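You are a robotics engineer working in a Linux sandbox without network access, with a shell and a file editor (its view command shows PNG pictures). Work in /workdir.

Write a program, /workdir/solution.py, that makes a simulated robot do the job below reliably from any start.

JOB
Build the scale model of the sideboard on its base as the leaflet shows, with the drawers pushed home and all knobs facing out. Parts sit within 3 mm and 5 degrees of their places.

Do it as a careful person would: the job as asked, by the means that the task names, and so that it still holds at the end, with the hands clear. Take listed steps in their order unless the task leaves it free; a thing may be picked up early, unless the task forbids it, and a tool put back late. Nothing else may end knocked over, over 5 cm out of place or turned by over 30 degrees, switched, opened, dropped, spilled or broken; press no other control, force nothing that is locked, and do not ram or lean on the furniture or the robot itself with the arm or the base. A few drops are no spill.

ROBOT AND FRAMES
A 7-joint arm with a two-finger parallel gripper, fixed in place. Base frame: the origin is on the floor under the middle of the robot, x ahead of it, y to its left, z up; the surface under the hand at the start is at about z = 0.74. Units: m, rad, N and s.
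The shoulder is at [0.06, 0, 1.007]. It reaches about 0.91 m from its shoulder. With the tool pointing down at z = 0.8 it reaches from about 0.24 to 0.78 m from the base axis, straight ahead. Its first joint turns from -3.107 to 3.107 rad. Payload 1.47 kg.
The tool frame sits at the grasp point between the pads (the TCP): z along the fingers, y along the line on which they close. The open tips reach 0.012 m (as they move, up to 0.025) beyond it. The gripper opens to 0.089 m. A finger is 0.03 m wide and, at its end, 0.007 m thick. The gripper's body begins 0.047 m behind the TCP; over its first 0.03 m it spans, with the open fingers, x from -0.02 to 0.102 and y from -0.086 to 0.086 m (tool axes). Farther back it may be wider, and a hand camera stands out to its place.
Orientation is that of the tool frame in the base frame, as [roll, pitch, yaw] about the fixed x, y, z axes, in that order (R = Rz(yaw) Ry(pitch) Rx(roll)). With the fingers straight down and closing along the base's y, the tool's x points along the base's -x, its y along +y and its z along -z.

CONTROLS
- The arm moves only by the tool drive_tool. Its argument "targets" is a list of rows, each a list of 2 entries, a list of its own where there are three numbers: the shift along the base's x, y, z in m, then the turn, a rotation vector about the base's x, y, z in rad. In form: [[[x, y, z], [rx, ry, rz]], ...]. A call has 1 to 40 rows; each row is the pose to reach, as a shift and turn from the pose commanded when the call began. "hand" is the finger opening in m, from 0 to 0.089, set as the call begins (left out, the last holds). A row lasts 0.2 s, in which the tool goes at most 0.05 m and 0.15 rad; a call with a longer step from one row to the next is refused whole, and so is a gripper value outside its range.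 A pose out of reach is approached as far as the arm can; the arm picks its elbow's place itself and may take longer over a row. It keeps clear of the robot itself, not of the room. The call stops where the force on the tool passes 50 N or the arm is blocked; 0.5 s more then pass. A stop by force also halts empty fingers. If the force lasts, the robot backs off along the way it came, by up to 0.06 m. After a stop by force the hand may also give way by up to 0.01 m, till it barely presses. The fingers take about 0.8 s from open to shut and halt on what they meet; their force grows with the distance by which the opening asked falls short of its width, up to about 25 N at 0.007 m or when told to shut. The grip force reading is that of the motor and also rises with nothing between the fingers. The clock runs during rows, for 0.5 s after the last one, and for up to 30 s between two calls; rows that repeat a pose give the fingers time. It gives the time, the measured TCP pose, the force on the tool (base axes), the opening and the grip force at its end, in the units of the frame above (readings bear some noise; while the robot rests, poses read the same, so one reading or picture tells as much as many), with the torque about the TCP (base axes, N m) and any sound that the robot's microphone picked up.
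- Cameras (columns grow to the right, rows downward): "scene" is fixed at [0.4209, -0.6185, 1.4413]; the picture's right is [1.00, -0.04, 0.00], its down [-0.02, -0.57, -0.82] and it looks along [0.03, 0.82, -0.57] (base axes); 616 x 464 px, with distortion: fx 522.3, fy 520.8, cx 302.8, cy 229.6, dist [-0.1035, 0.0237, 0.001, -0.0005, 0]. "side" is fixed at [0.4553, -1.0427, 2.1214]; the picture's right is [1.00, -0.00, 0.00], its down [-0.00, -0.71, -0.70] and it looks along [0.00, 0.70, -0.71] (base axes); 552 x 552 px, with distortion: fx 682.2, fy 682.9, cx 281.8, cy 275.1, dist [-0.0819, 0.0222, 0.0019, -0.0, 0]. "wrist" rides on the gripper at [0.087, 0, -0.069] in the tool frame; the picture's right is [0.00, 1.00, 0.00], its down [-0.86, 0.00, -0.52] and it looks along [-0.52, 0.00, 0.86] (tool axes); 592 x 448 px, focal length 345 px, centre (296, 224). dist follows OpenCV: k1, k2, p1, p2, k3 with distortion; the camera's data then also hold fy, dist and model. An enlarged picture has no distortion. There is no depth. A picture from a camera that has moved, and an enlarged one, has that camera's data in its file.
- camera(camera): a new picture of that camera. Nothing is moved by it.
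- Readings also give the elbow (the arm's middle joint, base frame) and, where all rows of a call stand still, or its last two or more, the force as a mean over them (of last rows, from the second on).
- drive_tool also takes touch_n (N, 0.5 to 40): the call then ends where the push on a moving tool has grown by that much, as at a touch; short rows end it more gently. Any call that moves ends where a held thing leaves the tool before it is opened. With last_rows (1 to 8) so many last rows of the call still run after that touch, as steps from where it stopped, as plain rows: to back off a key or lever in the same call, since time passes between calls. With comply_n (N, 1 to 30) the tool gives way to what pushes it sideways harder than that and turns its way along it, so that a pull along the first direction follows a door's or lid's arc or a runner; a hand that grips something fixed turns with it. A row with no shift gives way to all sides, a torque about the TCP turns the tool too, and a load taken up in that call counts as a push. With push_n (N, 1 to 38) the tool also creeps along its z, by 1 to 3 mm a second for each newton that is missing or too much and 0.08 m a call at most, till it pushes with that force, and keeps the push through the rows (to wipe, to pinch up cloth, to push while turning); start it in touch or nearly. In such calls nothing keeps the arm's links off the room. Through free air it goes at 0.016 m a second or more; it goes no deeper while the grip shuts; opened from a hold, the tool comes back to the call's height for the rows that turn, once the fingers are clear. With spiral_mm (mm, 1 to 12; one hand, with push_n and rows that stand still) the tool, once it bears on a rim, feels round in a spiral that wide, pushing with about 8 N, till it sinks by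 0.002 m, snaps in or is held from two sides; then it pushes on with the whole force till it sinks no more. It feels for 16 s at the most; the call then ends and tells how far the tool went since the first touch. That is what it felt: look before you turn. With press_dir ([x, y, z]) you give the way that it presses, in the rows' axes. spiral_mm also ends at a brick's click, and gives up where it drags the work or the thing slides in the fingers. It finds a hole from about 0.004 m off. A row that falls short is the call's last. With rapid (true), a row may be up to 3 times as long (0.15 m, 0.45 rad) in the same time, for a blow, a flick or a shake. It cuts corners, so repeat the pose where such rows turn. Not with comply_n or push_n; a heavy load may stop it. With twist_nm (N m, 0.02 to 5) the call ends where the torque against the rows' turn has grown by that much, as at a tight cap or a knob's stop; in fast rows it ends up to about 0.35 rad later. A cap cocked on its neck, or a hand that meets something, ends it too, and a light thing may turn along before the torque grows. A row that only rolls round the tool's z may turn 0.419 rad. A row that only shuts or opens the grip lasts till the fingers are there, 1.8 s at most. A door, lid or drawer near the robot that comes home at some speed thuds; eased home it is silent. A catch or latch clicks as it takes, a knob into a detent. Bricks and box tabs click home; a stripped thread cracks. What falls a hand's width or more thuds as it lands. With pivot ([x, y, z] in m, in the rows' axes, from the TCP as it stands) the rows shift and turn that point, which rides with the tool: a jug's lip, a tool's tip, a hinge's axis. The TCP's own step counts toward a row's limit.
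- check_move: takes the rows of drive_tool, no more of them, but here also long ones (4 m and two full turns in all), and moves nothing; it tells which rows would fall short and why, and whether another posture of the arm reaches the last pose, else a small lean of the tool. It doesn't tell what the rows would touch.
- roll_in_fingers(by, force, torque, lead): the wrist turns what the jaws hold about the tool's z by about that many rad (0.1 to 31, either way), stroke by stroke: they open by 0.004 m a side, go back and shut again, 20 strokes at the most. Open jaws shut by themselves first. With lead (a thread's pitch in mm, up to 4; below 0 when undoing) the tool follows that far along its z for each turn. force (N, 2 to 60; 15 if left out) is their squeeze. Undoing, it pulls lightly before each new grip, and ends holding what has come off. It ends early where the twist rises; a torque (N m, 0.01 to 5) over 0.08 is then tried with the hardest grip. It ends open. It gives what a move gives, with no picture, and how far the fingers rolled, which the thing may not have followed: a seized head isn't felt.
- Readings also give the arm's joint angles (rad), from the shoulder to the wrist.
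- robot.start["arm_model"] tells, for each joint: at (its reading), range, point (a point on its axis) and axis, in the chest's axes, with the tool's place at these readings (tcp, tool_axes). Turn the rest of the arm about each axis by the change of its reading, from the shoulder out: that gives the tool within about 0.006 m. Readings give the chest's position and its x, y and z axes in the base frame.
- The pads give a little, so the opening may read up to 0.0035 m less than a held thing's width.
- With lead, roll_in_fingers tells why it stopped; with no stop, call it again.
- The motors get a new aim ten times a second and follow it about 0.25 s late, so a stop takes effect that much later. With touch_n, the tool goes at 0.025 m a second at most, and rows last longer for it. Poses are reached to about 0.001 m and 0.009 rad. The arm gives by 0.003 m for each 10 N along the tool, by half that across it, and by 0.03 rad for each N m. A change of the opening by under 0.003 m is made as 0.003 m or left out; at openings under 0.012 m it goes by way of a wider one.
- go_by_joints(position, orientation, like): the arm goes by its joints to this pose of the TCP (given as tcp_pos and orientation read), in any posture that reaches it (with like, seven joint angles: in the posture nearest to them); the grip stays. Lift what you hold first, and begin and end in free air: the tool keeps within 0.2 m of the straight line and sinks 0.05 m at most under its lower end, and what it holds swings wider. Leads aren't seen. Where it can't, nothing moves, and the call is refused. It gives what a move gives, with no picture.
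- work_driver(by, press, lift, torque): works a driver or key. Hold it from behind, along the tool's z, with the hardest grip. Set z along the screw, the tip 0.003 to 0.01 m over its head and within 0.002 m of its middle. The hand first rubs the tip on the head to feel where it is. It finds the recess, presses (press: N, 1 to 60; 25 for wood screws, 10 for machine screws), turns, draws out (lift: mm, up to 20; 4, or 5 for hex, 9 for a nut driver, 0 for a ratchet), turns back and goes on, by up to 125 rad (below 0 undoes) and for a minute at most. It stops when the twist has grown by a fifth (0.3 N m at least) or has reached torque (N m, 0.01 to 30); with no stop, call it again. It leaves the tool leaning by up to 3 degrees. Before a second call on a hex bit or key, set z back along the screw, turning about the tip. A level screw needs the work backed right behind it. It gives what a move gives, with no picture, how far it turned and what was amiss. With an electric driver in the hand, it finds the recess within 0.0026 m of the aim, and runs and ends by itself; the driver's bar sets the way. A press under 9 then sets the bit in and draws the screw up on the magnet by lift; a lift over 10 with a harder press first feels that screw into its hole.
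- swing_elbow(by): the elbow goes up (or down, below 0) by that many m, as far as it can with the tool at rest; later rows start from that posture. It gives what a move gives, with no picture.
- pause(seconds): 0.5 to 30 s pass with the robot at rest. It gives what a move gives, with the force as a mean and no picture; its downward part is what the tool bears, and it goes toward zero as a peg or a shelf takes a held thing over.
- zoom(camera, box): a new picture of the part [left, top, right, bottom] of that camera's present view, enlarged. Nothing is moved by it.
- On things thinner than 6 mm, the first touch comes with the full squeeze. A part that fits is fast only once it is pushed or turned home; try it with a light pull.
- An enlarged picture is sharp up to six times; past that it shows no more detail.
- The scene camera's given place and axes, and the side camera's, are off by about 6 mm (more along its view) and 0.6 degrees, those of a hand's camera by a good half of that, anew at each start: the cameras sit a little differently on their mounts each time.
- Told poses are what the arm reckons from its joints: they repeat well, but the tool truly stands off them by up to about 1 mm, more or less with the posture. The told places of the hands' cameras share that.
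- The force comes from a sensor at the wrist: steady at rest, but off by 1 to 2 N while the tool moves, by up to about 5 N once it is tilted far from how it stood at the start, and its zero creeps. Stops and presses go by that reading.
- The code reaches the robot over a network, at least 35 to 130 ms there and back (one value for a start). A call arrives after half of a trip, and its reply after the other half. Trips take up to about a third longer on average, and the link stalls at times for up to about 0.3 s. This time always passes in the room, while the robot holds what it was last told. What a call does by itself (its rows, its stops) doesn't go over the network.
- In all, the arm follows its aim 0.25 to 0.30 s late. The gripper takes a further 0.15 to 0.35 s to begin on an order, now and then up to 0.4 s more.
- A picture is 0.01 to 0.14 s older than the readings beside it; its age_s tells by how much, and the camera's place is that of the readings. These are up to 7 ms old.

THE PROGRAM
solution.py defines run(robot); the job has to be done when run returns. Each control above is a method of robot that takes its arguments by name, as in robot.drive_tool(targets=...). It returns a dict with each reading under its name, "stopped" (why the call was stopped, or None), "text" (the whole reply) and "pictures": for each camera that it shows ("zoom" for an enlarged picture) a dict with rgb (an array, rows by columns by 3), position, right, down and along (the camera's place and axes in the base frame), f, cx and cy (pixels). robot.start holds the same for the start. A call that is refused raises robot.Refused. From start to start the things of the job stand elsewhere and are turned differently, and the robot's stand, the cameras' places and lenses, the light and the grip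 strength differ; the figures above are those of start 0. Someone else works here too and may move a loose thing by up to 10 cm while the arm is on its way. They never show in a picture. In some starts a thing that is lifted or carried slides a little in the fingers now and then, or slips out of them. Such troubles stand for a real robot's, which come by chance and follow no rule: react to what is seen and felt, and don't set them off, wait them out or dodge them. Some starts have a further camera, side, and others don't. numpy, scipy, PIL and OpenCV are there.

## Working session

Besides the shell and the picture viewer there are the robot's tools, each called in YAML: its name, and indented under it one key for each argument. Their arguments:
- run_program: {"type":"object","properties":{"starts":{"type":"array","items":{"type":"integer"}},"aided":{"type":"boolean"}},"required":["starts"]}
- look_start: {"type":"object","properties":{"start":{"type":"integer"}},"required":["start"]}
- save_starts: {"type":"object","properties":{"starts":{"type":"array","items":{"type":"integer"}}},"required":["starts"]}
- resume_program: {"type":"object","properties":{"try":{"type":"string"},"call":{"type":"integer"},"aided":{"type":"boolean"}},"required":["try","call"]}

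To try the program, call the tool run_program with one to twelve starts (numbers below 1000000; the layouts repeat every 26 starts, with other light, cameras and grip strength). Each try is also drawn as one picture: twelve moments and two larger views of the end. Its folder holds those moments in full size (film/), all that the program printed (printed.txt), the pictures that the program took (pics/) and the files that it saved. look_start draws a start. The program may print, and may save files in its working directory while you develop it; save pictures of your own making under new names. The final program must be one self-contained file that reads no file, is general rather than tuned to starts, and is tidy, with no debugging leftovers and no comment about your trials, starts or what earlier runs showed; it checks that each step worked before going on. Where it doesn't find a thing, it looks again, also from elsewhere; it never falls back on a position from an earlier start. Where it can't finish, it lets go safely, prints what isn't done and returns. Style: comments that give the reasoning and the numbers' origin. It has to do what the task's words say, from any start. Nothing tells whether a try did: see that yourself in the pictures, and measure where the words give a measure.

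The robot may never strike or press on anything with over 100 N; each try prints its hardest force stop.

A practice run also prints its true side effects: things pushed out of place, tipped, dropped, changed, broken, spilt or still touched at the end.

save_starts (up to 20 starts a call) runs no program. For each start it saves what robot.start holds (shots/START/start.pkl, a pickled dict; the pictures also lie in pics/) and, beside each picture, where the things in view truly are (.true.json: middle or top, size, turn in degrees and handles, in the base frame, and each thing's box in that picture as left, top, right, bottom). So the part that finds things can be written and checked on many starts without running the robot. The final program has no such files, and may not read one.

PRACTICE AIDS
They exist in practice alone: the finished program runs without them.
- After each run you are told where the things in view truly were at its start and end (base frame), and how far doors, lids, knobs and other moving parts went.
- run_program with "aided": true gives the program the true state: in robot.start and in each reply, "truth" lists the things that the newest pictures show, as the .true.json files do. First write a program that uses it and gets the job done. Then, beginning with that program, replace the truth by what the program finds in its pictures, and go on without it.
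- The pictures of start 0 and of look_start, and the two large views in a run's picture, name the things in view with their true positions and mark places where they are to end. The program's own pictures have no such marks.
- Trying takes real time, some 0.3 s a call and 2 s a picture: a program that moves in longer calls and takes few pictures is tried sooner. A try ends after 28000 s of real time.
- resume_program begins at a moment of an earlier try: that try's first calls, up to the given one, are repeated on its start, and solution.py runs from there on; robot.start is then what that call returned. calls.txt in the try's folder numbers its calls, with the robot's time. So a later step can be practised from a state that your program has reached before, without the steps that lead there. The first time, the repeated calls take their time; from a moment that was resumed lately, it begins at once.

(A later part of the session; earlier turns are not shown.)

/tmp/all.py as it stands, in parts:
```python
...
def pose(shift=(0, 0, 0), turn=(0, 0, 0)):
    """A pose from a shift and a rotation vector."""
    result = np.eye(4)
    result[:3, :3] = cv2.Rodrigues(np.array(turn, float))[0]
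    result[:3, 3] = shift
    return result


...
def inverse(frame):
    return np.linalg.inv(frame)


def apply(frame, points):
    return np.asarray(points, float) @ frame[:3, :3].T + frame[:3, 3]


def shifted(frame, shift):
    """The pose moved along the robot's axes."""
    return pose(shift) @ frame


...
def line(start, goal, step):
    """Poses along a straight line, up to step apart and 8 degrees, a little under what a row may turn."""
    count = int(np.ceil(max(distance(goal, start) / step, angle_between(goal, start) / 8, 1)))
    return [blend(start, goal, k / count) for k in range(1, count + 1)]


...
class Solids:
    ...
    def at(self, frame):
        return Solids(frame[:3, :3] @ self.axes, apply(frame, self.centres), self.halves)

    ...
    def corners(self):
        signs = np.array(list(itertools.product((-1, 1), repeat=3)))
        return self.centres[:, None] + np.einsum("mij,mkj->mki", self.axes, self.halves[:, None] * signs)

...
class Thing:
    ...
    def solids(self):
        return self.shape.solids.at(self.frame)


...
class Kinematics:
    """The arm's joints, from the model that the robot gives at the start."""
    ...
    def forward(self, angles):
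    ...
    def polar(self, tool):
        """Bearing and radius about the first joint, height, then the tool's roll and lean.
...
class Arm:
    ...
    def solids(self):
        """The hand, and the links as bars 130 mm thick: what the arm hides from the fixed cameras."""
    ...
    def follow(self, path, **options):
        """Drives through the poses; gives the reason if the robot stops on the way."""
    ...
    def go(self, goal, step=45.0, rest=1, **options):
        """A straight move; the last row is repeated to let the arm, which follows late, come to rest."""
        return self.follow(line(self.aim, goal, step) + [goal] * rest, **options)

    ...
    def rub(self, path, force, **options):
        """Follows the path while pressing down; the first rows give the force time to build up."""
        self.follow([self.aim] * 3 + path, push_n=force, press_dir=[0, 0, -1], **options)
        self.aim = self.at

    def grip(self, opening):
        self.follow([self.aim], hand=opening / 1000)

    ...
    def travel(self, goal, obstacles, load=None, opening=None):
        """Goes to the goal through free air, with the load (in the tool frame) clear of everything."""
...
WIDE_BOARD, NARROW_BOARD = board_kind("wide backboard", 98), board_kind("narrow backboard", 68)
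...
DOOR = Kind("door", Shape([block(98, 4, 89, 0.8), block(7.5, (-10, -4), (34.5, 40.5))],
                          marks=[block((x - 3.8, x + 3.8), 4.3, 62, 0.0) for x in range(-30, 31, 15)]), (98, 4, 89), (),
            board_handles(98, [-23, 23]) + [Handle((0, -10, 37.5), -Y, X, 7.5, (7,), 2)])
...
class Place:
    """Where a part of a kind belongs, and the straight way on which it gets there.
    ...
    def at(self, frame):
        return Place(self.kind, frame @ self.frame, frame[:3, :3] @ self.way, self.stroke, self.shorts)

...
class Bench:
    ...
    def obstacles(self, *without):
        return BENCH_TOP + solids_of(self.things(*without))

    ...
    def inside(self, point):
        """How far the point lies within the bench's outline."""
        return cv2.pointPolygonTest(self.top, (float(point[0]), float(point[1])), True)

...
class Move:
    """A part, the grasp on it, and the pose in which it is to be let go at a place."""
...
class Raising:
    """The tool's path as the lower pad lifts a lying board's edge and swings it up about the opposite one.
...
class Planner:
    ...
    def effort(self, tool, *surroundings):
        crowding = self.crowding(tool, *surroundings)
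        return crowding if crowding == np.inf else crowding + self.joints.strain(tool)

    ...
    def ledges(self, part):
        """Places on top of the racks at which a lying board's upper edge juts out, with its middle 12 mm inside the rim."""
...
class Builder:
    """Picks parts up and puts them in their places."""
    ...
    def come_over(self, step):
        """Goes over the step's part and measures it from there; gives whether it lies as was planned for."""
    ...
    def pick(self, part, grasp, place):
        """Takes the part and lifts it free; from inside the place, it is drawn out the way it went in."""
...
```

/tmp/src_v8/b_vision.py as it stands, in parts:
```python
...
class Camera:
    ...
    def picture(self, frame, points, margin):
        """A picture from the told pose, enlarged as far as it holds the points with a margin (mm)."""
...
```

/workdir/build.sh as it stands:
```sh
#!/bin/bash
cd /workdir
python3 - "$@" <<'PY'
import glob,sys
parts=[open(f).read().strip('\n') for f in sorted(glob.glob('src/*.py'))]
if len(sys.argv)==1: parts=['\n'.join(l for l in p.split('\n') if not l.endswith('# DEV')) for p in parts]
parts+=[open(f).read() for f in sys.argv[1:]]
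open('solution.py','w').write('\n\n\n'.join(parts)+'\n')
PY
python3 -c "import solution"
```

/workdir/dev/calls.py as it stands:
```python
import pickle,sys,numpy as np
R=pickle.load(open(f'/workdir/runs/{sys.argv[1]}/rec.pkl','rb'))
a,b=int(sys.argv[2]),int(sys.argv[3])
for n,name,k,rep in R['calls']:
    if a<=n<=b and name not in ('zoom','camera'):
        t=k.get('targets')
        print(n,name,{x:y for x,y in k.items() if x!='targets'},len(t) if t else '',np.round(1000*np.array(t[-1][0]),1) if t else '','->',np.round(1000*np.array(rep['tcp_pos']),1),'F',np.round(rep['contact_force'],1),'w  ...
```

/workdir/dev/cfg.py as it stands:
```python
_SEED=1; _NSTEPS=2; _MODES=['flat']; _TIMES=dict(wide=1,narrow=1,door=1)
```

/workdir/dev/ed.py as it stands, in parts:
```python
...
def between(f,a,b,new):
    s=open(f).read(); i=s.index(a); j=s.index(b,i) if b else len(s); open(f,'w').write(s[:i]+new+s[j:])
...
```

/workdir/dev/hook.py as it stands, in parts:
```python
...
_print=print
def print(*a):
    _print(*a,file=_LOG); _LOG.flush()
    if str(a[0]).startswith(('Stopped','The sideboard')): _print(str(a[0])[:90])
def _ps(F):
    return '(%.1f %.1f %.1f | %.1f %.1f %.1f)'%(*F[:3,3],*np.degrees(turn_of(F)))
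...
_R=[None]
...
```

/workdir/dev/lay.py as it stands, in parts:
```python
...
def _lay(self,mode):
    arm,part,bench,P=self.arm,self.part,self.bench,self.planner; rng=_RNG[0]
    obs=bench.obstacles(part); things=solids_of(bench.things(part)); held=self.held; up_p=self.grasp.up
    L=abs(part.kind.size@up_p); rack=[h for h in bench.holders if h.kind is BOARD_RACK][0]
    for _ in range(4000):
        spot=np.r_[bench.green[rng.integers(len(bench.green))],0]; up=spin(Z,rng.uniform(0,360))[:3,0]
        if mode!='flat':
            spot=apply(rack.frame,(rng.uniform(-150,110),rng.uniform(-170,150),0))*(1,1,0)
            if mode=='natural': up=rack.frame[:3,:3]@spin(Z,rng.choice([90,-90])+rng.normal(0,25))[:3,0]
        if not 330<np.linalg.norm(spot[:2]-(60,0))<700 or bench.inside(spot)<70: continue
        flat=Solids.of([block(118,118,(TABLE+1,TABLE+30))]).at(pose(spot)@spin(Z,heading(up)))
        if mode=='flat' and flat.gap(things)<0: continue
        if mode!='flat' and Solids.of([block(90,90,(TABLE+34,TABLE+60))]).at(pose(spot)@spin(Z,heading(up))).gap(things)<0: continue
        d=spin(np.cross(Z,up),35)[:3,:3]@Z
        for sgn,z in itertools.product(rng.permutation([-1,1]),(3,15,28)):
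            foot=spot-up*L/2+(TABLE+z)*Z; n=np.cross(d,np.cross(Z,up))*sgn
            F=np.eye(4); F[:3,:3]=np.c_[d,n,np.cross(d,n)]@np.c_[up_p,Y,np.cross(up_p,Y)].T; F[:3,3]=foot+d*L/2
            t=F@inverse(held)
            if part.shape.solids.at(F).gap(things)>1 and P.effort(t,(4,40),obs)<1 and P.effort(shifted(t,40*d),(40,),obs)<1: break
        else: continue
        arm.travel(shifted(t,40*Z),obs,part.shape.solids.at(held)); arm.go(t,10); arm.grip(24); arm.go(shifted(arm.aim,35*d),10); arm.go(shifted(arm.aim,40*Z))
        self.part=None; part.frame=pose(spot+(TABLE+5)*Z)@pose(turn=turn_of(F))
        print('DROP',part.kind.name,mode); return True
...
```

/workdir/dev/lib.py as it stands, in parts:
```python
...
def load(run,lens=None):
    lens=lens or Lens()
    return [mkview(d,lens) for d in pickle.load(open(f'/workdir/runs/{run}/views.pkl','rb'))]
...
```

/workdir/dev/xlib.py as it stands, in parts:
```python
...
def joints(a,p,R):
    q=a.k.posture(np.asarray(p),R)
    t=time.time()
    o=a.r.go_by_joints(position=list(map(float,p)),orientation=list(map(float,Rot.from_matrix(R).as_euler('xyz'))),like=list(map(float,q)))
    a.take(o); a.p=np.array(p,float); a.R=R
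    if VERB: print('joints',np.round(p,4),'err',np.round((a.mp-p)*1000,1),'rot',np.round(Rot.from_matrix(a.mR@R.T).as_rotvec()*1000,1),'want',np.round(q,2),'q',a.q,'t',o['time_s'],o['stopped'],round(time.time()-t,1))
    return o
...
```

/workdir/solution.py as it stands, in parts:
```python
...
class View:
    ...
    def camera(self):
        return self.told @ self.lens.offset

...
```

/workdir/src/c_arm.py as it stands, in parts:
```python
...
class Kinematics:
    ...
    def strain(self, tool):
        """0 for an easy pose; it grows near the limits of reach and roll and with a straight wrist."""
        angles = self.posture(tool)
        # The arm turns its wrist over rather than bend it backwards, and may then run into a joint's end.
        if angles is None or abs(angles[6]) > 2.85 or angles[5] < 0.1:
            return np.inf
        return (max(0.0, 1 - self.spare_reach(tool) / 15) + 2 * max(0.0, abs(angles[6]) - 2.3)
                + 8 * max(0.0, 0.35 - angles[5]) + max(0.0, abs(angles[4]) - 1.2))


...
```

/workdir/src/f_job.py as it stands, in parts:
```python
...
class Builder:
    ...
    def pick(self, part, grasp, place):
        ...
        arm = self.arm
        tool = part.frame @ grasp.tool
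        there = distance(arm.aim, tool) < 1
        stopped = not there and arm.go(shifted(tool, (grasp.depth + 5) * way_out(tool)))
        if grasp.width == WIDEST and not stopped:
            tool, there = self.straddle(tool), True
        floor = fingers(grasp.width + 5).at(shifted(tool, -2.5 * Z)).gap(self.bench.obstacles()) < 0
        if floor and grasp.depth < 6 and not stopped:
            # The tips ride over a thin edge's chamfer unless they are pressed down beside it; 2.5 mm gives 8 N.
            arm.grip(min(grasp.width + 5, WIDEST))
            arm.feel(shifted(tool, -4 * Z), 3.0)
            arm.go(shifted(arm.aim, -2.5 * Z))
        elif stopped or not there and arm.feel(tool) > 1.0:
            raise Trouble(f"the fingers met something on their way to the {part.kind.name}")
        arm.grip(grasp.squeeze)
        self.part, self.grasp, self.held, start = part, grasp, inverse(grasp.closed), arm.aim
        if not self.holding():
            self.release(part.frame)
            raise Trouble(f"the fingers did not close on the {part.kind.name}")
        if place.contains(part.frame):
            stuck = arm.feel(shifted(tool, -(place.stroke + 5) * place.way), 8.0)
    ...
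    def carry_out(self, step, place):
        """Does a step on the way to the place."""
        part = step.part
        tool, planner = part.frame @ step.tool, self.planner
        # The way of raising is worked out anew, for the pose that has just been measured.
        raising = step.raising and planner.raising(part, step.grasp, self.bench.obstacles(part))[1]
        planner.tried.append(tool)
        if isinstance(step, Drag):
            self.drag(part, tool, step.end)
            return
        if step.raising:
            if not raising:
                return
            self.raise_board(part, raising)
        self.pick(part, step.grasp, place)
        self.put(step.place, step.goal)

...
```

```bash
cd /workdir && cat > dev/t_body.py <<'E'
import pickle,numpy as np,glob
from dev.rec import *
for run in ('014_start31','032_start78','039_start130'):
    R=pickle.load(open(f'runs/{run}/rec.pkl','rb')); K=Kinematics(R['start'])
    for n,name,k,r in R['calls']:
        if 'robot\'s body' in r.get('text',''):
            t,p,a=K.forward(np.array(r['joint angles']))
            print(run,n,np.round(r['joint angles'],2),'elbow',p[3].round(),'wrist',p[5].round(),'tcp',t[:3,3].round())
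mx=[]
for f in glob.glob('runs/03[4-8]*/rec.pkl'):
    R=pickle.load(open(f,'rb')); K=Kinematics(R['start'])
    for n,name,k,r in R['calls']:
        if name=='drive_tool' and not r['stopped'] and abs(r['joint angles'][0])>1.0:
            t,p,a=K.forward(np.array(r['joint angles'])); mx.append((p[5][0],*p[5][1:],*p[3]))
mx=np.array(sorted(mx)); print(mx[:120:10].round())
E
dev/py -m dev.t_body 2>&1 | tail -40
```

```text
014_start31 79 [ 3.06  0.76 -2.38  2.5   0.8   0.88 -0.49] elbow [-112.   50. 1245.] wrist [ 200.  209. 1212.] tcp [ 344.  305. 1021.]
032_start78 33 [ 0.5  -0.82  0.7   1.89  0.83  1.44 -0.6 ] elbow [-119.  -59. 1237.] wrist [ -44.  238. 1408.] tcp [ -49.  424. 1229.]
039_start130 42 [ 1.81  0.92  0.61  0.71 -1.15  2.03  0.12] elbow [ -30.  244. 1151.] wrist [-198.  541. 1234.] tcp [ -50.  608. 1034.]
039_start130 67 [ 1.83  0.93  0.59  0.68 -1.15  2.03  0.13] elbow [ -35.  244. 1148.] wrist [-203.  541. 1235.] tcp [ -53.  609. 1035.]
039_start130 92 [ 1.89  0.96  0.56  0.62 -1.18  2.04  0.17] elbow [ -50.  244. 1138.] wrist [-223.  536. 1228.] tcp [ -68.  609. 1035.]
039_start130 95 [ 1.72  0.73  0.83  0.48 -1.23  2.31  0.23] elbow [ -12.  214. 1201.] wrist [-119.  473. 1413.] tcp [   9.  534. 1197.]
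039_start130 120 [ 1.75  0.85  0.58  0.81 -1.06  1.97  0.08] elbow [ -13.  239. 1168.] wrist [-177.  542. 1240.] tcp [ -35.  605. 1033.]
039_start130 145 [ 1.9   0.96  0.53  0.62 -1.16  2.03  0.17] elbow [ -51.  243. 1138.] wrist [-224.  535. 1228.] tcp [ -68.  610. 1036.]
039_start130 148 [ 1.8   0.74  0.8   0.5  -1.3   2.32  0.23] elbow [ -29.  210. 1199.] wrist [-160.  463. 1404.] tcp [ -17.  532. 1200.]
039_start130 173 [ 1.8   0.9   0.6   0.73 -1.13  2.02  0.11] elbow [ -27.  243. 1155.] wrist [-194.  541. 1236.] tcp [ -47.  607. 1034.]
039_start130 198 [ 1.75  0.85  0.59  0.8  -1.07  1.98  0.08] elbow [ -13.  240. 1167.] wrist [-177.  542. 1240.] tcp [ -35.  605. 1034.]
039_start130 223 [ 1.84  0.92  0.55  0.68 -1.12  2.02  0.13] elbow [ -37.  243. 1148.] wrist [-205.  540. 1233.] tcp [ -53.  609. 1035.]
039_start130 226 [ 1.83  0.98  1.23  0.52 -1.77  2.35  0.04] elbow [ -52.  233. 1155.] wrist [-221.  497. 1312.] tcp [ -67.  570. 1119.]
039_start130 248 [ 1.9   0.95  0.51  0.63 -1.14  2.03  0.17] elbow [ -50.  242. 1140.] wrist [-223.  535. 1229.] tcp [ -68.  609. 1036.]
039_start130 251 [ 1.71  0.75  1.    0.52 -1.38  2.34  0.26] elbow [ -14.  212. 1203.] wrist [-136.  467. 1411.] tcp [  -4.  532. 1199.]
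039_start130 276 [ 1.8   0.86  0.53  0.77 -1.05  1.98  0.1 ] elbow [ -22.  240. 1163.] wrist [-187.  541. 1238.] tcp [ -42.  606. 1034.]
[[ -76.  428. 1403.   37.  120. 1278.]
 [ -72.  428. 1402.   40.  118. 1279.]
 [ -65.  416. 1055.   19.  146. 1263.]
 [ -60.  348. 1403.   34.   25. 1303.]
 [ -57.  348. 1402.   43.   26. 1303.]
 [ -56.  349. 1402.   41.   26. 1303.]
 [ -56.  349. 1403.   44.   27. 1303.]
 [ -47.  524. 1080.   -8.  202. 1214.]
 [ -25.  214. 1403.   35. -111. 1282.]
 [ -20.  471. 1094.   26.  162. 1254.]
 [ -13.  472. 1151.   55.  147. 1266.]
 [ -10.  458. 1025.   59.  187. 1238.]]
```

View /workdir/runs/039_start130/film/08_914s.png

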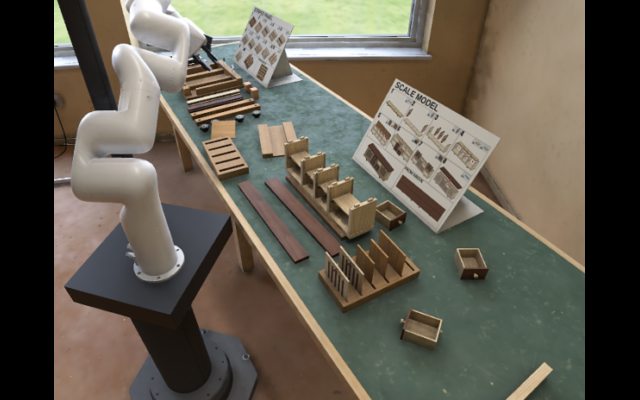

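```bash
cd /workdir && cat > /tmp/e.py <<'E'
from dev.ed import *
sub(C,'''        if angles is None or abs(angles[6]) > 2.85 or angles[5] < 0.1:
''','''        # A mast stands behind the robot's left shoulder; the forearm meets it with the wrist at x = -0.12 m.
        if angles is None or abs(angles[6]) > 2.85 or angles[5] < 0.1 or apply(tool, -self.behind * Z)[0] < -80:
''')
sub(F,'''        planner.tried.append(tool)
''','')
sub(F,'''                part = step.part
                if self.come_over''','''                part = step.part
                self.planner.tried.append(part.frame @ step.tool)
                if self.come_over''')
sub('dev/lay.py','or bench.inside(spot)<70:','or bench.inside(spot)<70 or not -330<apply(inverse(bench.base.frame),spot)[0]<520:')
E
PYTHONPATH=. python3 /tmp/e.py; ./build.sh dev/hook.py dev/state_blob.py dev/resume.py dev/cfg.py dev/lay.py; cat dev/brief.sh
```

```text
#!/bin/bash
# short digest of a run's log
grep -E "fill call|left|pushed|rubbed|Trying|Stopped|set_down|search_near|raise_board|drag call|seated|text:|DROP|^pick|^put" /workdir/runs/$1/log.txt | grep -v "drive_tool stopped" | sed -E 's/fill call ([0-9]+) t=([0-9]+) cpu=[0-9]+: ===== ([a-z ]+) lens.*/\n[\1] \3:/; s/ short 0(\.0)?$//; s/  +/ /g; s/ moment .*//; s/search_near pics \[([0-9]+),[^]]*\] (\w+) \(([^|]*)\|.*/found@\1 \2 \3/; s/^pick call ([0-9]+).* tilt/pick@\1 tilt/; s/^put call.*/put/; s/^(drag|set_down|raise_board) call ([0-9]+)[^:]*:/\1@\2/; s/Trying again/TRY/; s/ tool \[.*//; s/ seated: \[[^]]*\]/seat/' | tr '\n' '~' | sed 's/~~/\n/g; s/~/;/g' | cut -c1-${2:-700} | grep -E "${3:-.}"
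```

resume_program:
  try: "036_start130"
  call: 284

```text
start 130: the program ran to its end; ended at 1020 s after 238 calls; force stops 0; side effects: none; picture: runs/040_start130/film.png
truly, at the start (base frame, m): model end middle [-0.001, 0.512, 0.8], turned -50.0 degrees; model divider middle [-0.03, 0.547, 0.8], turned -50.0 degrees; model divider middle [0.029, 0.476, 0.8], turned -50.0 degrees; model divider middle [0.089, 0.406, 0.8], turned -50.0 degrees; model end middle [0.059, 0.441, 0.8], turned 130.0 degrees; wide model shelf middle [0.105, 0.662, 0.761], turned -65.0 degrees; wide model backboard middle [0.622, 0.127, 0.793], turned -47.0 degrees; narrow model shelf middle [0.151, 0.563, 0.761], turned -65.0 degrees; narrow model backboard middle [0.566, 0.076, 0.793], turned -47.0 degrees; narrow model shelf middle [0.238, 0.603, 0.761], turned -65.0 degrees; narrow model backboard middle [0.594, 0.101, 0.793], turned -47.0 degrees; wide model shelf middle [0.192, 0.702, 0.761], turned -65.0 degrees; wide model backboard middle [0.65, 0.153, 0.793], turned -47.0 degrees; model drawer middle [0.705, -0.038, 0.76], turned -101.0 degrees; model drawer middle [0.824, 0.173, 0.76], turned 14.0 degrees; model drawer middle [0.609, 0.307, 0.76], turned 51.0 degrees
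truly, at the end (base frame, m): model end middle [0.292, 0.465, 0.817], turned -45.0 degrees; model divider middle [0.363, 0.394, 0.817], turned -45.0 degrees; model divider middle [0.414, 0.343, 0.817], turned -45.0 degrees; model divider middle [0.464, 0.292, 0.817], turned -45.0 degrees; model end middle [0.535, 0.221, 0.817], turned 135.0 degrees; wide model shelf middle [0.327, 0.43, 0.817], turned -45.0 degrees; wide model backboard middle [0.622, 0.127, 0.793], turned -47.0 degrees; narrow model shelf middle [0.388, 0.368, 0.817], turned -45.0 degrees; narrow model backboard middle [0.566, 0.076, 0.793], turned -47.0 degrees; narrow model shelf middle [0.439, 0.318, 0.817], turned -45.0 degrees; narrow model backboard middle [0.594, 0.101, 0.793], turned -47.0 degrees; wide model shelf middle [0.501, 0.256, 0.817], turned -45.0 degrees; wide model backboard middle [0.072, 0.433, 0.768], turned 132.0 degrees; model drawer middle [0.705, -0.038, 0.76], turned -101.0 degrees; model drawer middle [0.824, 0.173, 0.76], turned 14.0 degrees; model drawer middle [0.609, 0.307, 0.76], turned 51.0 degrees
solution.py:2349: RuntimeWarning: invalid value encountered in arccos
  _trace(Builder,'raise_board',lambda s,p,r:'tilt %.0f z %.0f lean %.0f tool %s'%(np.degrees(np.arccos(abs(p.frame[2,1]))),p.frame[2,3],np.degrees(np.arccos(-r.start[2,2])),np.round(s.arm.joints.polar(r.start))))
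Stopped: gave up: the fingers did not close on the wide backboard
end t=1020 cpu=252
```

```bash
cd /workdir; sed -i 's/np.arccos(abs(p.frame\[2,1\]))/np.arccos(min(1,abs(p.frame[2,1])))/' dev/hook.py; grep -v "^    #" runs/040_start130/log.txt | grep -v "review\|unfold" | cut -c1-170 | head -40
```

```text
fill call 4 t=438 cpu=1: ===== wide backboard lens (4.0 1.3 3.3 | 0.3 0.1 -0.1)
pick call 7 t=447 cpu=1: wide backboard at (649.2 152.3 793.1 | -0.4 -0.6 132.3) tilt 1 cost 0.00 w 4 d 16 tool [ 14. 608. 846. -62.   0.  -1.]
DROP wide backboard flat
Trying again: dropped 1.
find_again call 18 t=469 cpu=1: wide backboard at (342.1 597.2 745.0 | 30.7 -20.8 -66.0) spot [342. 597. 745.]
  recognised [(0.13, 405, [343.0, 597.0, 745.0]), (0.96, 456, [357.0, 602.0, 742.0]), (0.96, 456, [357.0, 602.0, 742.0]), (0.96, 456, [357.0, 602.0, 742.0])]
  search_near pics [4, 5, 6, 7, 8, 9, 10, 11, 12, 13] True (356.6 601.5 742.0 | -56.9 -85.8 85.8) cpu=35
pick call 43 t=560 cpu=54: wide backboard at (356.7 600.3 742.0 | -56.8 -85.9 85.9) tilt 90 cost 4.00 w 89 d 3 tool [  64.  669.  754. -131.    0.   -0.]
      call 49 t=569 drive_tool stopped: stopped in row 3: the force on the tool changed by as much as was asked; the commanded pose now lies on the row's line, as far alo
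      call 53 t=576 drive_tool stopped: stopped in row 8: the force on the tool changed by as much as was asked; the commanded pose now lies on the row's line, as far alo
Trying again: the fingers did not close on the wide backboard.
find_again call 56 t=578 cpu=54: wide backboard at (356.7 600.3 742.0 | -56.8 -85.9 85.9) spot [357. 600. 742.]
  recognised [(0.4, 455, [356.0, 602.0, 741.0]), (0.94, 467, [371.0, 609.0, 742.0]), (0.94, 465, [371.0, 609.0, 742.0]), (0.94, 465, [371.0, 609.0, 742.0])]
  search_near pics [18, 19, 20, 21, 22, 23, 24, 25, 26, 27] True (371.1 608.8 742.0 | 57.1 85.5 85.5) cpu=86
pick call 80 t=663 cpu=106: wide backboard at (371.4 608.6 742.0 | 57.2 85.5 85.5) tilt 90 cost 4.00 w 89 d 3 tool [ 63. 684. 754.  50.   0.  -0.]
      call 83 t=668 drive_tool stopped: stopped in row 10: the force on the tool changed by as much as was asked; the commanded pose now lies on the row's line, as far al
      call 86 t=673 drive_tool stopped: stopped in row 4: the force on the tool changed by as much as was asked; the commanded pose now lies on the row's line, as far alo
put call 89 t=676 cpu=106: (-301.8 -144.6 -5.6 | 5.2 124.9 124.8) w=89.3 q=[ 1.1  1.  -0.   1.1  0.   1.1 -0.9]
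      call 107 t=691 drive_tool stopped: stopped in row 11: the force on the tool changed by as much as was asked; the commanded pose now lies on the row's line, as far a
  left -inf short [ 0.4 -0.6  1.4]
raise_board call 112 t=699 cpu=108: tilt 0 z 767 lean 45 tool [ 81. 497. 784.  50.  29.  34.]
pick call 115 t=709 cpu=108: wide backboard at (84.4 443.6 797.8 | 23.3 50.8 122.6) tilt 45 cost 0.00 w 4 d 16 tool [ 84. 471. 835.  47.  31.  33.]
Trying again: the fingers did not close on the wide backboard.
find_again call 120 t=714 cpu=108: wide backboard at (84.4 443.6 797.8 | 23.3 50.8 122.6) spot [ 84. 444. 798.]
  recognised [(0.1, 698, [85.0, 444.0, 799.0]), (0.91, 553, [89.0, 448.0, 768.0]), (0.91, 557, [89.0, 448.0, 768.0]), (0.9, 553, [89.0, 448.0, 768.0])]
  search_near pics [45, 46, 47, 48, 49, 50, 51, 52, 53, 54] True (88.6 448.0 768.0 | -44.8 -98.2 98.2) cpu=142
raise_board call 144 t=784 cpu=143: tilt 0 z 768 lean 46 tool [  82.  494.  786. -127.   22.   40.]
pick call 147 t=793 cpu=143: wide backboard at (76.6 438.9 798.9 | -62.7 -137.8 57.1) tilt 135 cost 0.40 w 4 d 16 tool [  85.  468.  838. -130.   24.   39.]
Trying again: the fingers did not close on the wide backboard.
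find_again call 152 t=798 cpu=143: wide backboard at (76.6 438.9 798.9 | -62.7 -137.8 57.1) spot [ 77. 439. 799.]
  recognised [(0.1, 696, [77.0, 439.0, 799.0]), (0.87, 653, [82.0, 443.0, 768.0]), (0.89, 575, [82.0, 443.0, 768.0]), (0.9, 538, [82.0, 443.0, 768.0])]
  search_near pics [59, 60, 61, 62, 63, 64, 65, 66, 67, 68] True (82.2 443.0 768.2 | 44.0 98.9 98.9) cpu=178
raise_board call 176 t=864 cpu=179: tilt 0 z 768 lean 45 tool [ 82. 486. 785.  50.  29.  34.]
pick call 179 t=874 cpu=179: wide backboard at (71.7 433.1 799.0 | 22.8 51.3 123.7) tilt 45 cost 0.00 w 4 d 16 tool [ 85. 460. 836.  47.  31.  33.]
Trying again: the fingers did not close on the wide backboard.
find_again call 184 t=879 cpu=179: wide backboard at (71.7 433.1 799.0 | 22.8 51.3 123.7) spot [ 72. 433. 799.]
  recognised [(0.08, 698, [72.0, 433.0, 799.0]), (0.87, 616, [77.0, 438.0, 768.0]), (0.87, 614, [77.0, 438.0, 768.0]), (0.65, 560, [73.0, 442.0, 768.0])]
  search_near pics [73, 74, 75, 76, 77, 78, 79, 80, 81, 82] True (76.9 437.7 768.2 | 44.2 98.7 98.7) cpu=214
raise_board call 209 t=951 cpu=215: tilt nan z 768 lean 50 tool [  83.  484.  788. -131.   33.   38.]
pick call 212 t=960 cpu=215: wide backboard at (67.1 430.5 796.3 | 25.3 56.8 121.8) tilt 50 cost 0.00 w 4 d 16 tool [  85.  459.  830. -133.   34.   36.]
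```

```bash
cd /workdir && dev/py dev/calls.py 040_start130 44 56; echo; dev/py dev/calls.py 040_start130 81 120; grep -n "^    #" runs/040_start130/log.txt | grep "come_over\|look_in_hand" | cut -c1-170 | head
```

```text
44 drive_tool {} 2 [  0.2  -1.4 -30. ] -> [357.2 600.6 761.8] F [-0.1  0.3  0.4] w 88.7 g 0.0 
45 drive_tool {} 2 [-3.9 -1.7  5.6] -> [353.1 599.2 767.2] F [-0.1  0.1  0.2] w 88.7 g 0.0 
46 drive_tool {'touch_n': 3.0} 10 [ -0.   0. -12.] -> [353.8 599.2 756. ] F [-0.1  0.4  1.4] w 88.7 g 0.0 
47 drive_tool {} 11 [ 5.8  2.5 -3.4] -> [359.8 602.  753.4] F [ 0.3 -0.1  3.1] w 89.3 g 0.1 
48 drive_tool {'hand': 0.089} 1 [0. 0. 0.] -> [359.7 602.  753.4] F [0.5 0.1 2.9] w 89.3 g 0.0 
49 drive_tool {'touch_n': 3.0} 4 [ 0.  0. -4.] -> [359.7 602.  753.1] F [0.  0.  1.1] w 89.3 g 0.2 stopped in row 3: the force on the tool changed by
50 drive_tool {} 2 [ 0.   0.  -2.5] -> [359.9 602.1 753. ] F [0.1 0.2 3.8] w 89.3 g 0.3 
51 drive_tool {'hand': 0.077} 1 [0. 0. 0.] -> [361.1 605.  760.4] F [-2.3 -1.2 11.8] w 74.1 g 8.1 
52 drive_tool {'hand': np.float64(0.089)} 1 [0. 0. 0.] -> [361.3 605.2 760.1] F [-0.2 -0.2  0.2] w 88.7 g 0.0 
53 drive_tool {'touch_n': 10.0} 13 [ 1.5  0.6 -8.7] -> [365.5 605.4 757.8] F [ 0.2 -1.3  2.5] w 89.3 g 0.5 stopped in row 8: the force on the tool changed by
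54 drive_tool {} 2 [0.4 0.2 9.2] -> [365.2 606.  765.9] F [ 0.  -0.1  0.2] w 88.7 g 0.1 
56 drive_tool {} 4 [ 1.9  0.8 39.9] -> [367.2 606.5 805.7] F [0.1 0.3 0.4] w 88.7 g 0.0 

81 drive_tool {} 2 [  0.3  -0.1 -29.8] -> [372.3 609.5 761.8] F [0.  0.2 0.3] w 88.7 g 0.1 
82 drive_tool {} 2 [4.  1.6 5.6] -> [376.3 611.4 767.6] F [-0.1  0.1  0. ] w 88.7 g 0.0 
83 drive_tool {'touch_n': 3.0} 10 [ -0.   0. -12.] -> [376.2 611.2 756.2] F [-0.2  0.1  0.8] w 88.7 g 0.1 stopped in row 10: the force on the tool changed b
84 drive_tool {} 11 [-5.8 -2.4 -3.4] -> [370.4 608.4 753.4] F [-0.1  0.7  1.2] w 89.3 g 0.9 
85 drive_tool {'hand': 0.089} 1 [0. 0. 0.] -> [370.4 608.4 753.3] F [-0.2  0.6  1.3] w 89.3 g 0.6 
86 drive_tool {'touch_n': 3.0} 4 [ 0.  0. -4.] -> [370.4 608.1 753.1] F [-0.3  0.1  1.1] w 89.3 g 0.4 stopped in row 4: the force on the tool changed by
87 drive_tool {} 2 [ 0.   0.  -2.5] -> [370.5 608.5 753. ] F [-0.8 -1.3  4.2] w 89.3 g 0.3 
88 drive_tool {'hand': 0.077} 1 [0. 0. 0.] -> [370.7 608.9 753.3] F [-0.5 -0.6  3.3] w 89.3 g 26.4 
89 drive_tool {} 4 [ 0.   0.  22.2] -> [370.8 609.1 772.7] F [-0.4  0.4 -0.1] w 89.3 g 26.0 
90 drive_tool {} 13 [-272.8 -154.7   38.5] -> [ 97.7 453.5 810.9] F [-0.1  0.3 -0.2] w 89.3 g 26.0 
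94 drive_tool {} 5 [ -2.    1.9 -20.6] -> [ 95.9 455.4 790.4] F [0.  0.4 0.1] w 89.3 g 26.2 
98 drive_tool {} 5 [ 0.6 -0.2  0.3] -> [ 96.8 455.8 790.4] F [0.2 0.3 0.1] w 89.3 g 25.2 
102 drive_tool {} 5 [0.1 0.2 0.2] -> [ 96.8 455.7 791.6] F [-0.1  0.3 -0.1] w 89.3 g 26.0 
106 drive_tool {} 2 [-0.2 -0.1 -1.1] -> [ 96.6 455.8 790.4] F [ 0.   0.5 -0.2] w 89.3 g 26.0 
107 drive_tool {'touch_n': 5.0} 11 [  0.    0.  -14.5] -> [ 96.3 456.2 779.5] F [-0.1 -0.2  1.2] w 89.3 g 26.2 stopped in row 11: the force on the tool changed b
108 drive_tool {'hand': np.float64(0.089)} 1 [0. 0. 0.] -> [ 96.3 456.1 779.4] F [-0.1  0.1  0.1] w 89.3 g 0.7 
109 drive_tool {'touch_n': 10.0} 13 [ 1.2  1.  -8.7] -> [ 97.  456.9 770.7] F [ 0.   0.4 -0.1] w 88.7 g 0.0 
110 drive_tool {} 2 [1.4 1.2 9. ] -> [ 98.7 458.5 780. ] F [-0.1  0.4  0.1] w 88.7 g 0.0 
111 drive_tool {'hand': 0.025} 9 [70.6 57.2 39.8] -> [169.5 515.8 819.2] F [-0.2  0.6  0.1] w 25.1 g 0.1 
113 drive_tool {} 2 [-29.6 -24.  -23.6] -> [140.3 491.1 795.6] F [0.2 0.1 0.4] w 25.1 g 0.1 
114 drive_tool {'touch_n': 3.0} 9 [  0.   0. -12.] -> [139.4 491.4 783.6] F [0.1 0.5 0.4] w 25.1 g 0.0 
115 drive_tool {} 28 [-26.4 -22.8  51.3] -> [113.1 469.1 834.8] F [0.3 0.8 0. ] w 25.1 g 0.1 
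116 drive_tool {'hand': 0.0} 1 [0. 0. 0.] -> [113.1 469.1 834.8] F [-0.2  0.8  0. ] w 0.0 g 21.4 
117 drive_tool {'hand': np.float64(0.012)} 1 [0. 0. 0.] -> [113.1 469.1 834.8] F [-0.2  0.5  0.1] w 12.1 g 0.0 
118 drive_tool {} 3 [11.8 10.2 15.6] -> [125.8 478.9 850.2] F [-0.1  0.5  0. ] w 12.1 g 0.0 
120 drive_tool {} 4 [21.4 18.5 28.3] -> [146.8 497.8 878.8] F [-0.1  0.5 -0.1] w 12.1 g 0.0 
2:    #0 come_over locate WIDE_BOARD pics [3] score 0.97 shown 45 d=(-0.0 0.5 0.0 | 0.5 0.1 -0.2)
30:    #12 come_over locate WIDE_BOARD pics [17] score 0.90 shown 49 d=(-1.2 -0.1 0.4 | -0.1 -0.0 -0.2)
59:    #24 come_over locate WIDE_BOARD pics [31] score 0.78 shown 60 d=(0.3 0.4 0.2 | -0.0 -0.0 0.0)
60:    #25 come_over locate WIDE_BOARD pics [31] score 0.78 shown 60 d=(0.4 0.5 0.2 | -0.1 -0.0 0.1)
61:    #26 come_over locate WIDE_BOARD pics [31] score 1.00 shown 60 d=(-0.3 0.3 0.2 | -0.0 -0.0 0.5)
70:    #31 look_in_hand refine WIDE_BOARD pics [32, 33, 34] score 0.57 shown 156 d=(-1.1 -0.1 -0.0 | 0.2 -0.2 -0.7)
71:    #32 look_in_hand locate WIDE_BOARD pics [32, 33, 34] score 0.77 shown 156 d=(-2.0 -0.2 -0.3 | 0.1 -0.2 0.0)
77:    #38 look_in_hand refine WIDE_BOARD pics [35, 36, 37] score 0.81 shown 156 d=(-0.2 -0.4 0.6 | -0.2 0.2 -0.1)
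78:    #39 look_in_hand locate WIDE_BOARD pics [35, 36, 37] score 0.81 shown 156 d=(-0.2 -0.4 0.6 | -0.2 0.2 -0.1)
85:    #46 look_in_hand refine WIDE_BOARD pics [38, 39, 40] score 0.82 shown 155 d=(0.0 0.0 0.3 | -0.4 0.1 0.0)
```

```bash
cd /workdir && grep -h -A3 "^raise_board" runs/0[23]*/log.txt | grep -v "^    #" | grep -A3 "flat False" | cut -c1-150 | head -70; grep -h "SAY" runs/02[78]*/log.txt | grep -B1 -A2 "flat False" | cut -c1-150 | head -50
```

```text
raise_board call 611 t=1098 cpu=357: flat False tilt 6 tool [ -8. 293. 789. -31.  30. -18.]
pick call 614 t=1107 cpu=357: door at (369.6 18.8 788.1 | 33.6 -11.9 -37.8) tilt 35 cost 0.00 w 4 d 16 tool [ -4. 309. 831. -35.  29. -20.]
Trying again: the fingers did not close on the door.
find_again call 617 t=1110 cpu=357: door at (369.6 18.8 788.1 | 33.6 -11.9 -37.8) spot [369.  18. 789.]
--
raise_board call 596 t=1245 cpu=506: flat False tilt 5 tool [ 36. 621. 813.   6. -35.  -3.]
pick call 599 t=1254 cpu=506: narrow backboard at (603.3 317.5 813.8 | -33.5 -12.5 40.0) tilt 35 cost 0.00 w 4 d 16 tool [ 33. 624. 857.   8. -35.  -5
Trying again: the fingers did not close on the narrow backboard.
find_again call 602 t=1258 cpu=506: narrow backboard at (603.3 317.5 813.8 | -33.5 -12.5 40.0) spot [603. 318. 814.]
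--
raise_board call 642 t=1413 cpu=492: flat False tilt 24 tool [ 15. 597. 799. -58.  23. -39.]
pick call 645 t=1420 cpu=492: narrow backboard at (674.5 211.6 775.5 | -12.9 -56.7 131.3) tilt 45 cost 0.40 w 4 d 16 tool [ 17. 619. 814. -60.  22. -3
put call 647 t=1422 cpu=492: (36.0 35.0 44.5 | 0.0 0.0 0.0) w=4.0 q=[-0.1  0.5  0.4  2.   1.5  0.2 -0.5]
--
```

```bash
cd /workdir && sed -n '396,401p' runs/040_start130/calls.txt | cut -c1-150; cat > /tmp/mk.py <<'E'
import pickle,numpy as np
R=pickle.load(open('runs/040_start130/rec.pkl','rb'))
k=[c for c in R['calls'] if c[0]==115][0][2]['targets']
print(np.round(1000*np.array([r[0] for r in k]),1).tolist())
open('solution.py','w').write('''
import numpy as np, cv2
T=np.array(%r)
def run(robot):
    prev=np.zeros((2,3)); ims=[]
    def shot():
        p=robot.camera(camera='wrist')['pictures']['wrist']; a=cv2.resize(p['rgb'],(400,300))
        row=[a]
        for n in ('scene','side'):
            try: c=robot.camera(camera=n)['pictures'][n]
            except Exception: continue
            d=np.array([0.1,0.46,0.79])-c['position']; z=d@c['along']; u=c['cx']+c['f']*(d@c['right'])/z; v=c['cy']+c['f']*(d@c['down'])/z
            u=u+(c['cx']-u)*0.02
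            row.append(cv2.resize(robot.zoom(camera=n,box=[u-48,v-36,u+48,v+36])['pictures']['zoom']['rgb'],(400,300)))
        ims.append(np.vstack(row))
    shot()
    for a,b in ((0,5),(5,10),(10,16),(16,22),(22,28)):
        r=robot.drive_tool(targets=(T[a:b]-prev).tolist()); prev=T[b-1]; shot()
    cv2.imwrite('m.png',np.hstack(ims)[:,:,::-1])
'''%k)
E
dev/py /tmp/mk.py
```

```text
396 699.1 s zoom
397 700.3 s drive_tool
398 702.7 s drive_tool
399 708.9 s drive_tool
400 710.3 s drive_tool
401 711.5 s drive_tool
[[-2.3, -2.0, 0.0], [-4.5, -3.9, 0.0], [-6.8, -5.9, 0.0], [-9.1, -7.8, 0.0], [-9.3, -8.0, 2.8], [-9.5, -8.2, 5.5], [-9.8, -8.4, 8.3], [-10.0, -8.6, 11.0], [-10.2, -8.8, 13.8], [-10.5, -9.0, 16.5], [-10.7, -9.2, 19.3], [-11.4, -9.8, 21.9], [-12.0, -10.4, 24.6], [-12.7, -11.0, 27.2], [-13.4, -11.6, 29.8], [-14.1, -12.1, 32.4], [-14.7, -12.7, 35.1], [-15.4, -13.3, 37.7], [-16.5, -14.2, 40.1], [-17.6, -15.2, 42.4], [-18.7, -16.1, 44.8], [-19.8, -17.1, 47.2], [-20.9, -18.0, 49.5], [-22.0, -19.0, 51.9], [-23.1, -19.9, 54.3], [-24.7, -21.3, 52.8], [-26.4, -22.8, 51.3], [-26.4, -22.8, 51.3]]
```

resume_program:
  try: "040_start130"
  call: 398

```text
start 130: the program ran to its end; ended at 708 s after 35 calls; force stops 0; side effects: none; picture: runs/041_start130/film.png
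truly, at the start (base frame, m): model end middle [-0.001, 0.512, 0.8], turned -50.0 degrees; model divider middle [-0.03, 0.547, 0.8], turned -50.0 degrees; model divider middle [0.029, 0.476, 0.8], turned -50.0 degrees; model divider middle [0.089, 0.406, 0.8], turned -50.0 degrees; model end middle [0.059, 0.441, 0.8], turned 130.0 degrees; wide model shelf middle [0.105, 0.662, 0.761], turned -65.0 degrees; wide model backboard middle [0.622, 0.127, 0.793], turned -47.0 degrees; narrow model shelf middle [0.151, 0.563, 0.761], turned -65.0 degrees; narrow model backboard middle [0.566, 0.076, 0.793], turned -47.0 degrees; narrow model shelf middle [0.238, 0.603, 0.761], turned -65.0 degrees; narrow model backboard middle [0.594, 0.101, 0.793], turned -47.0 degrees; wide model shelf middle [0.192, 0.702, 0.761], turned -65.0 degrees; wide model backboard middle [0.65, 0.153, 0.793], turned -47.0 degrees; model drawer middle [0.705, -0.038, 0.76], turned -101.0 degrees; model drawer middle [0.824, 0.173, 0.76], turned 14.0 degrees; model drawer middle [0.609, 0.307, 0.76], turned 51.0 degrees
truly, at the end (base frame, m): model end middle [0.292, 0.465, 0.817], turned -45.0 degrees; model divider middle [0.363, 0.394, 0.817], turned -45.0 degrees; model divider middle [0.414, 0.343, 0.817], turned -45.0 degrees; model divider middle [0.464, 0.292, 0.817], turned -45.0 degrees; model end middle [0.535, 0.221, 0.817], turned 135.0 degrees; wide model shelf middle [0.327, 0.43, 0.817], turned -45.0 degrees; wide model backboard middle [0.622, 0.127, 0.793], turned -47.0 degrees; narrow model shelf middle [0.388, 0.368, 0.817], turned -45.0 degrees; narrow model backboard middle [0.566, 0.076, 0.793], turned -47.0 degrees; narrow model shelf middle [0.439, 0.318,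 0.817], turned -45.0 degrees; narrow model backboard middle [0.594, 0.101, 0.793], turned -47.0 degrees; wide model shelf middle [0.501, 0.256, 0.817], turned -45.0 degrees; wide model backboard middle [0.362, 0.61, 0.742], turned 112.0 degrees; model drawer middle [0.705, -0.038, 0.76], turned -101.0 degrees; model drawer middle [0.824, 0.173, 0.76], turned 14.0 degrees; model drawer middle [0.609, 0.307, 0.76], turned 51.0 degrees
```

```bash
cd /workdir && cat > /tmp/e.py <<'E'
from dev.ed import *
sub(F,'''            # The tips ride over a thin edge's chamfer unless they are pressed down beside it; 2.5 mm gives 8 N.
''','''            # The tips ride over a thin edge's chamfer unless they are pressed down beside it.
''')
sub(F,'''            arm.go(shifted(arm.aim, -2.5 * Z))
''','''            arm.rub([arm.aim] * 3, 11.0)
''')
E
PYTHONPATH=. python3 /tmp/e.py; cat > dev/exp4.py <<'E'
# ---- dev: scoop experiment
def _exp(b):
    arm,bench,P=b.arm,b.bench,b.planner; far=Place(DOOR,pose((0,0,0)),-Z,10); ims=[]
    def say(*a): _print(*a); print('SAY',*a)
    def shot(p,txt=''):
        row=[]
        for c in bench.cameras: row.append(cv2.resize(c.picture(c.whole.told,[p+(55,55,55),p-(55,55,40)],5)['rgb'],(300,260)))
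        row.append(cv2.resize(_R[0].camera(camera='wrist')['pictures']['wrist']['rgb'],(300,226)))
        im=np.vstack(row); cv2.putText(im,txt,(3,14),0,0.5,(255,255,0),1); ims.append(im)
        rows=[np.hstack(ims[i:i+6]+[0*im]*(6-len(ims[i:i+6]))) for i in range(0,len(ims),6)]
        for i,r in enumerate(rows): cv2.imwrite('m%d.png'%i,r[:,:,::-1])
    part=[p for p in bench.parts if p.kind is WIDE_BOARD][0]
    obs=bench.obstacles(part)
    g=min((g for g in part.kind.grasps if g.cost==0),key=lambda g:P.effort(part.frame@g.tool,(4,16),obs))
    b.come_over(Move(part,g,far,None,0)); b.pick(part,g,far)
    for lean,under in _WAYS:
        opts=[]
        for pl in P.ledges(part):
            for turn in part.kind.alike:
                F=pl.frame@turn
                if (F[:3,:3]@g.up)@pl.frame[:3,2]<0.9: continue
                r=Raising(F,g,lean,under)
                opts.append((max(P.effort(t,(25.,),obs) for t in r.corners),F,r))
        c,F,r=min(opts,key=lambda o:o[0]); say('lean',lean,'cost',c,arm.joints.polar(r.start).round())
        arm.travel(shifted(r.frame@inverse(b.held),30*Z),obs,part.shape.solids.at(b.held)); arm.go(shifted(arm.aim,-29.5*Z),8); arm.grip(25.)
        mid=F[:3,3]+20*Z+20*F[:3,:3]@g.up
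        shot(mid,'opened')
        arm.follow([t for leg in itertools.pairwise([arm.aim]+r.corners[-2::-1]) for t in line(*leg,3.)]); b.part=None; part.frame=F
        m=Move(part,g,far,None,0,r); b.come_over(m); say('laid',_ps(inverse(F)@part.frame))
        r=Raising(part.frame,g,lean,under); arm.go(shifted(r.start,12*Z)); arm.go(r.start)
        for k,leg in enumerate(itertools.pairwise(r.corners)):
            if k==1: continue
            arm.follow(line(*leg,_STEP)+[leg[1]]); shot(mid,'%d lean %d'%(k,lean))
        part.frame=r.frame
        try: b.pick(part,g,far); say('OK')
        except Trouble as t: say('FAIL',t); return
Builder.build=_exp
E
echo "_NSTEPS=2; _WAYS=[(58,10),(45,10)]; _STEP=3." > dev/cfg.py; ./build.sh dev/hook.py dev/state_blob.py dev/resume.py dev/cfg.py dev/exp4.py; grep -n "def picture" -A22 src/b_vision.py
```

```text
125:    def picture(self, frame, points, margin):
126-        """A picture from the told pose, enlarged as far as it holds the points with a margin (mm)."""
127-        whole = self.whole
128-        low, high = np.zeros(2), whole.size
129-        seen = apply(inverse(frame @ self.lens.offset), np.reshape(points, (-1, 3)))
130-        seen = seen[seen[:, 2] > 20]
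131-        if len(seen):
132-            pixels, rim = whole.pixels(seen), margin * whole.focal / seen[:, 2:]
133-            low, high = np.clip([(pixels - rim).min(0), (pixels + rim).max(0)], 0, whole.size)
134-        zoom = np.clip((whole.size / np.maximum(high - low, 1)).min(), 1.0, 6.0)
135-        if zoom < 1.1 and self.name == "wrist":
136-            return self.robot.camera(camera=self.name)["pictures"][self.name]
137-        half = whole.size / max(zoom, 1.1) / 2
138-        middle = np.clip((low + high) / 2, half, whole.size - half)
139-        box = np.r_[middle - half, middle + half].round().astype(int).tolist()
140-        return self.robot.zoom(camera=self.name, box=box)["pictures"]["zoom"]
141-
142-
143-# ---------------------------------------------------------------------------- fitting shapes
144-
145-class Fit:
146-    """A fitted pose; score is the share of the shown edges that the pictures bear out."""
147-
```

resume_program:
  try: "036_start130"
  call: 284

```text
start 130: the program ran to its end; ended at 473 s after 16 calls; force stops 0; side effects: model back is still touched; picture: runs/042_start130/film.png
truly, at the start (base frame, m): model end middle [-0.001, 0.512, 0.8], turned -50.0 degrees; model divider middle [-0.03, 0.547, 0.8], turned -50.0 degrees; model divider middle [0.029, 0.476, 0.8], turned -50.0 degrees; model divider middle [0.089, 0.406, 0.8], turned -50.0 degrees; model end middle [0.059, 0.441, 0.8], turned 130.0 degrees; wide model shelf middle [0.105, 0.662, 0.761], turned -65.0 degrees; wide model backboard middle [0.622, 0.127, 0.793], turned -47.0 degrees; narrow model shelf middle [0.151, 0.563, 0.761], turned -65.0 degrees; narrow model backboard middle [0.566, 0.076, 0.793], turned -47.0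 degrees; narrow model shelf middle [0.238, 0.603, 0.761], turned -65.0 degrees; narrow model backboard middle [0.594, 0.101, 0.793], turned -47.0 degrees; wide model shelf middle [0.192, 0.702, 0.761], turned -65.0 degrees; wide model backboard middle [0.65, 0.153, 0.793], turned -47.0 degrees; model drawer middle [0.705, -0.038, 0.76], turned -101.0 degrees; model drawer middle [0.824, 0.173, 0.76], turned 14.0 degrees; model drawer middle [0.609, 0.307, 0.76], turned 51.0 degrees
truly, at the end (base frame, m): model end middle [0.292, 0.465, 0.817], turned -45.0 degrees; model divider middle [0.363, 0.394, 0.817], turned -45.0 degrees; model divider middle [0.414, 0.343, 0.817], turned -45.0 degrees; model divider middle [0.464, 0.292, 0.817], turned -45.0 degrees; model end middle [0.535, 0.221, 0.817], turned 135.0 degrees; wide model shelf middle [0.327, 0.43, 0.817], turned -45.0 degrees; wide model backboard middle [0.622, 0.127, 0.793], turned -47.0 degrees; narrow model shelf middle [0.388, 0.368, 0.817], turned -45.0 degrees; narrow model backboard middle [0.566, 0.076, 0.793], turned -47.0 degrees; narrow model shelf middle [0.439, 0.318, 0.817], turned -45.0 degrees; narrow model backboard middle [0.594, 0.101, 0.793], turned -47.0 degrees; wide model shelf middle [0.501, 0.256, 0.817], turned -45.0 degrees; wide model backboard middle [0.02, 0.463, 1.169], turned -46.0 degrees; model drawer middle [0.705, -0.038, 0.76], turned -101.0 degrees; model drawer middle [0.824, 0.173, 0.76], turned 14.0 degrees; model drawer middle [0.609, 0.307, 0.76], turned 51.0 degrees
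lean 58 cost inf [ 105.  425.  783. -154.  -52.  -25.]
Stopped: the arm stopped on its way: out of reach
end t=473 cpu=2
```

```bash
cd /workdir && cat > /tmp/e.py <<'E'
from dev.ed import *
f='dev/exp4.py'
between(f,"    g=min((g for g","    b.come_over(Move",'''    def options(g,lean,under):
        opts=[]
        for pl in P.ledges(part):
            for turn in part.kind.alike:
                F=pl.frame@turn
                if (F[:3,:3]@g.up)@pl.frame[:3,2]<0.9: continue
                r=Raising(F,g,lean,under)
                opts.append((max(P.effort(t,(25.,),obs) for t in r.corners),F,r))
        return min(opts,key=lambda o:o[0])
    g=min((g for g in part.kind.grasps if g.cost==0),key=lambda g:P.effort(part.frame@g.tool,(4,16),obs)+options(g,*_WAYS[0])[0])
''')
between(f,"        opts=[]\n        for pl in P.ledges(part):\n            for turn in part.kind.alike:\n                F=pl.frame@turn\n                if (F[:3,:3]@g.up)@pl.frame[:3,2]<0.9: continue\n                r=Raising(F,g,lean,under)\n                opts.append((max(P.effort(t,(25.,),obs) for t in r.corners),F,r))\n        c,F","        arm.travel","        c,F,r=options(g,lean,under); say('lean',lean,'cost',c,arm.joints.polar(r.start).round())\n")
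E
PYTHONPATH=. python3 /tmp/e.py; echo "_NSTEPS=2; _WAYS=[(55,10),(45,10)]; _STEP=3." > dev/cfg.py; ./build.sh dev/hook.py dev/state_blob.py dev/resume.py dev/cfg.py dev/exp4.py
```

```text
(no output)
```

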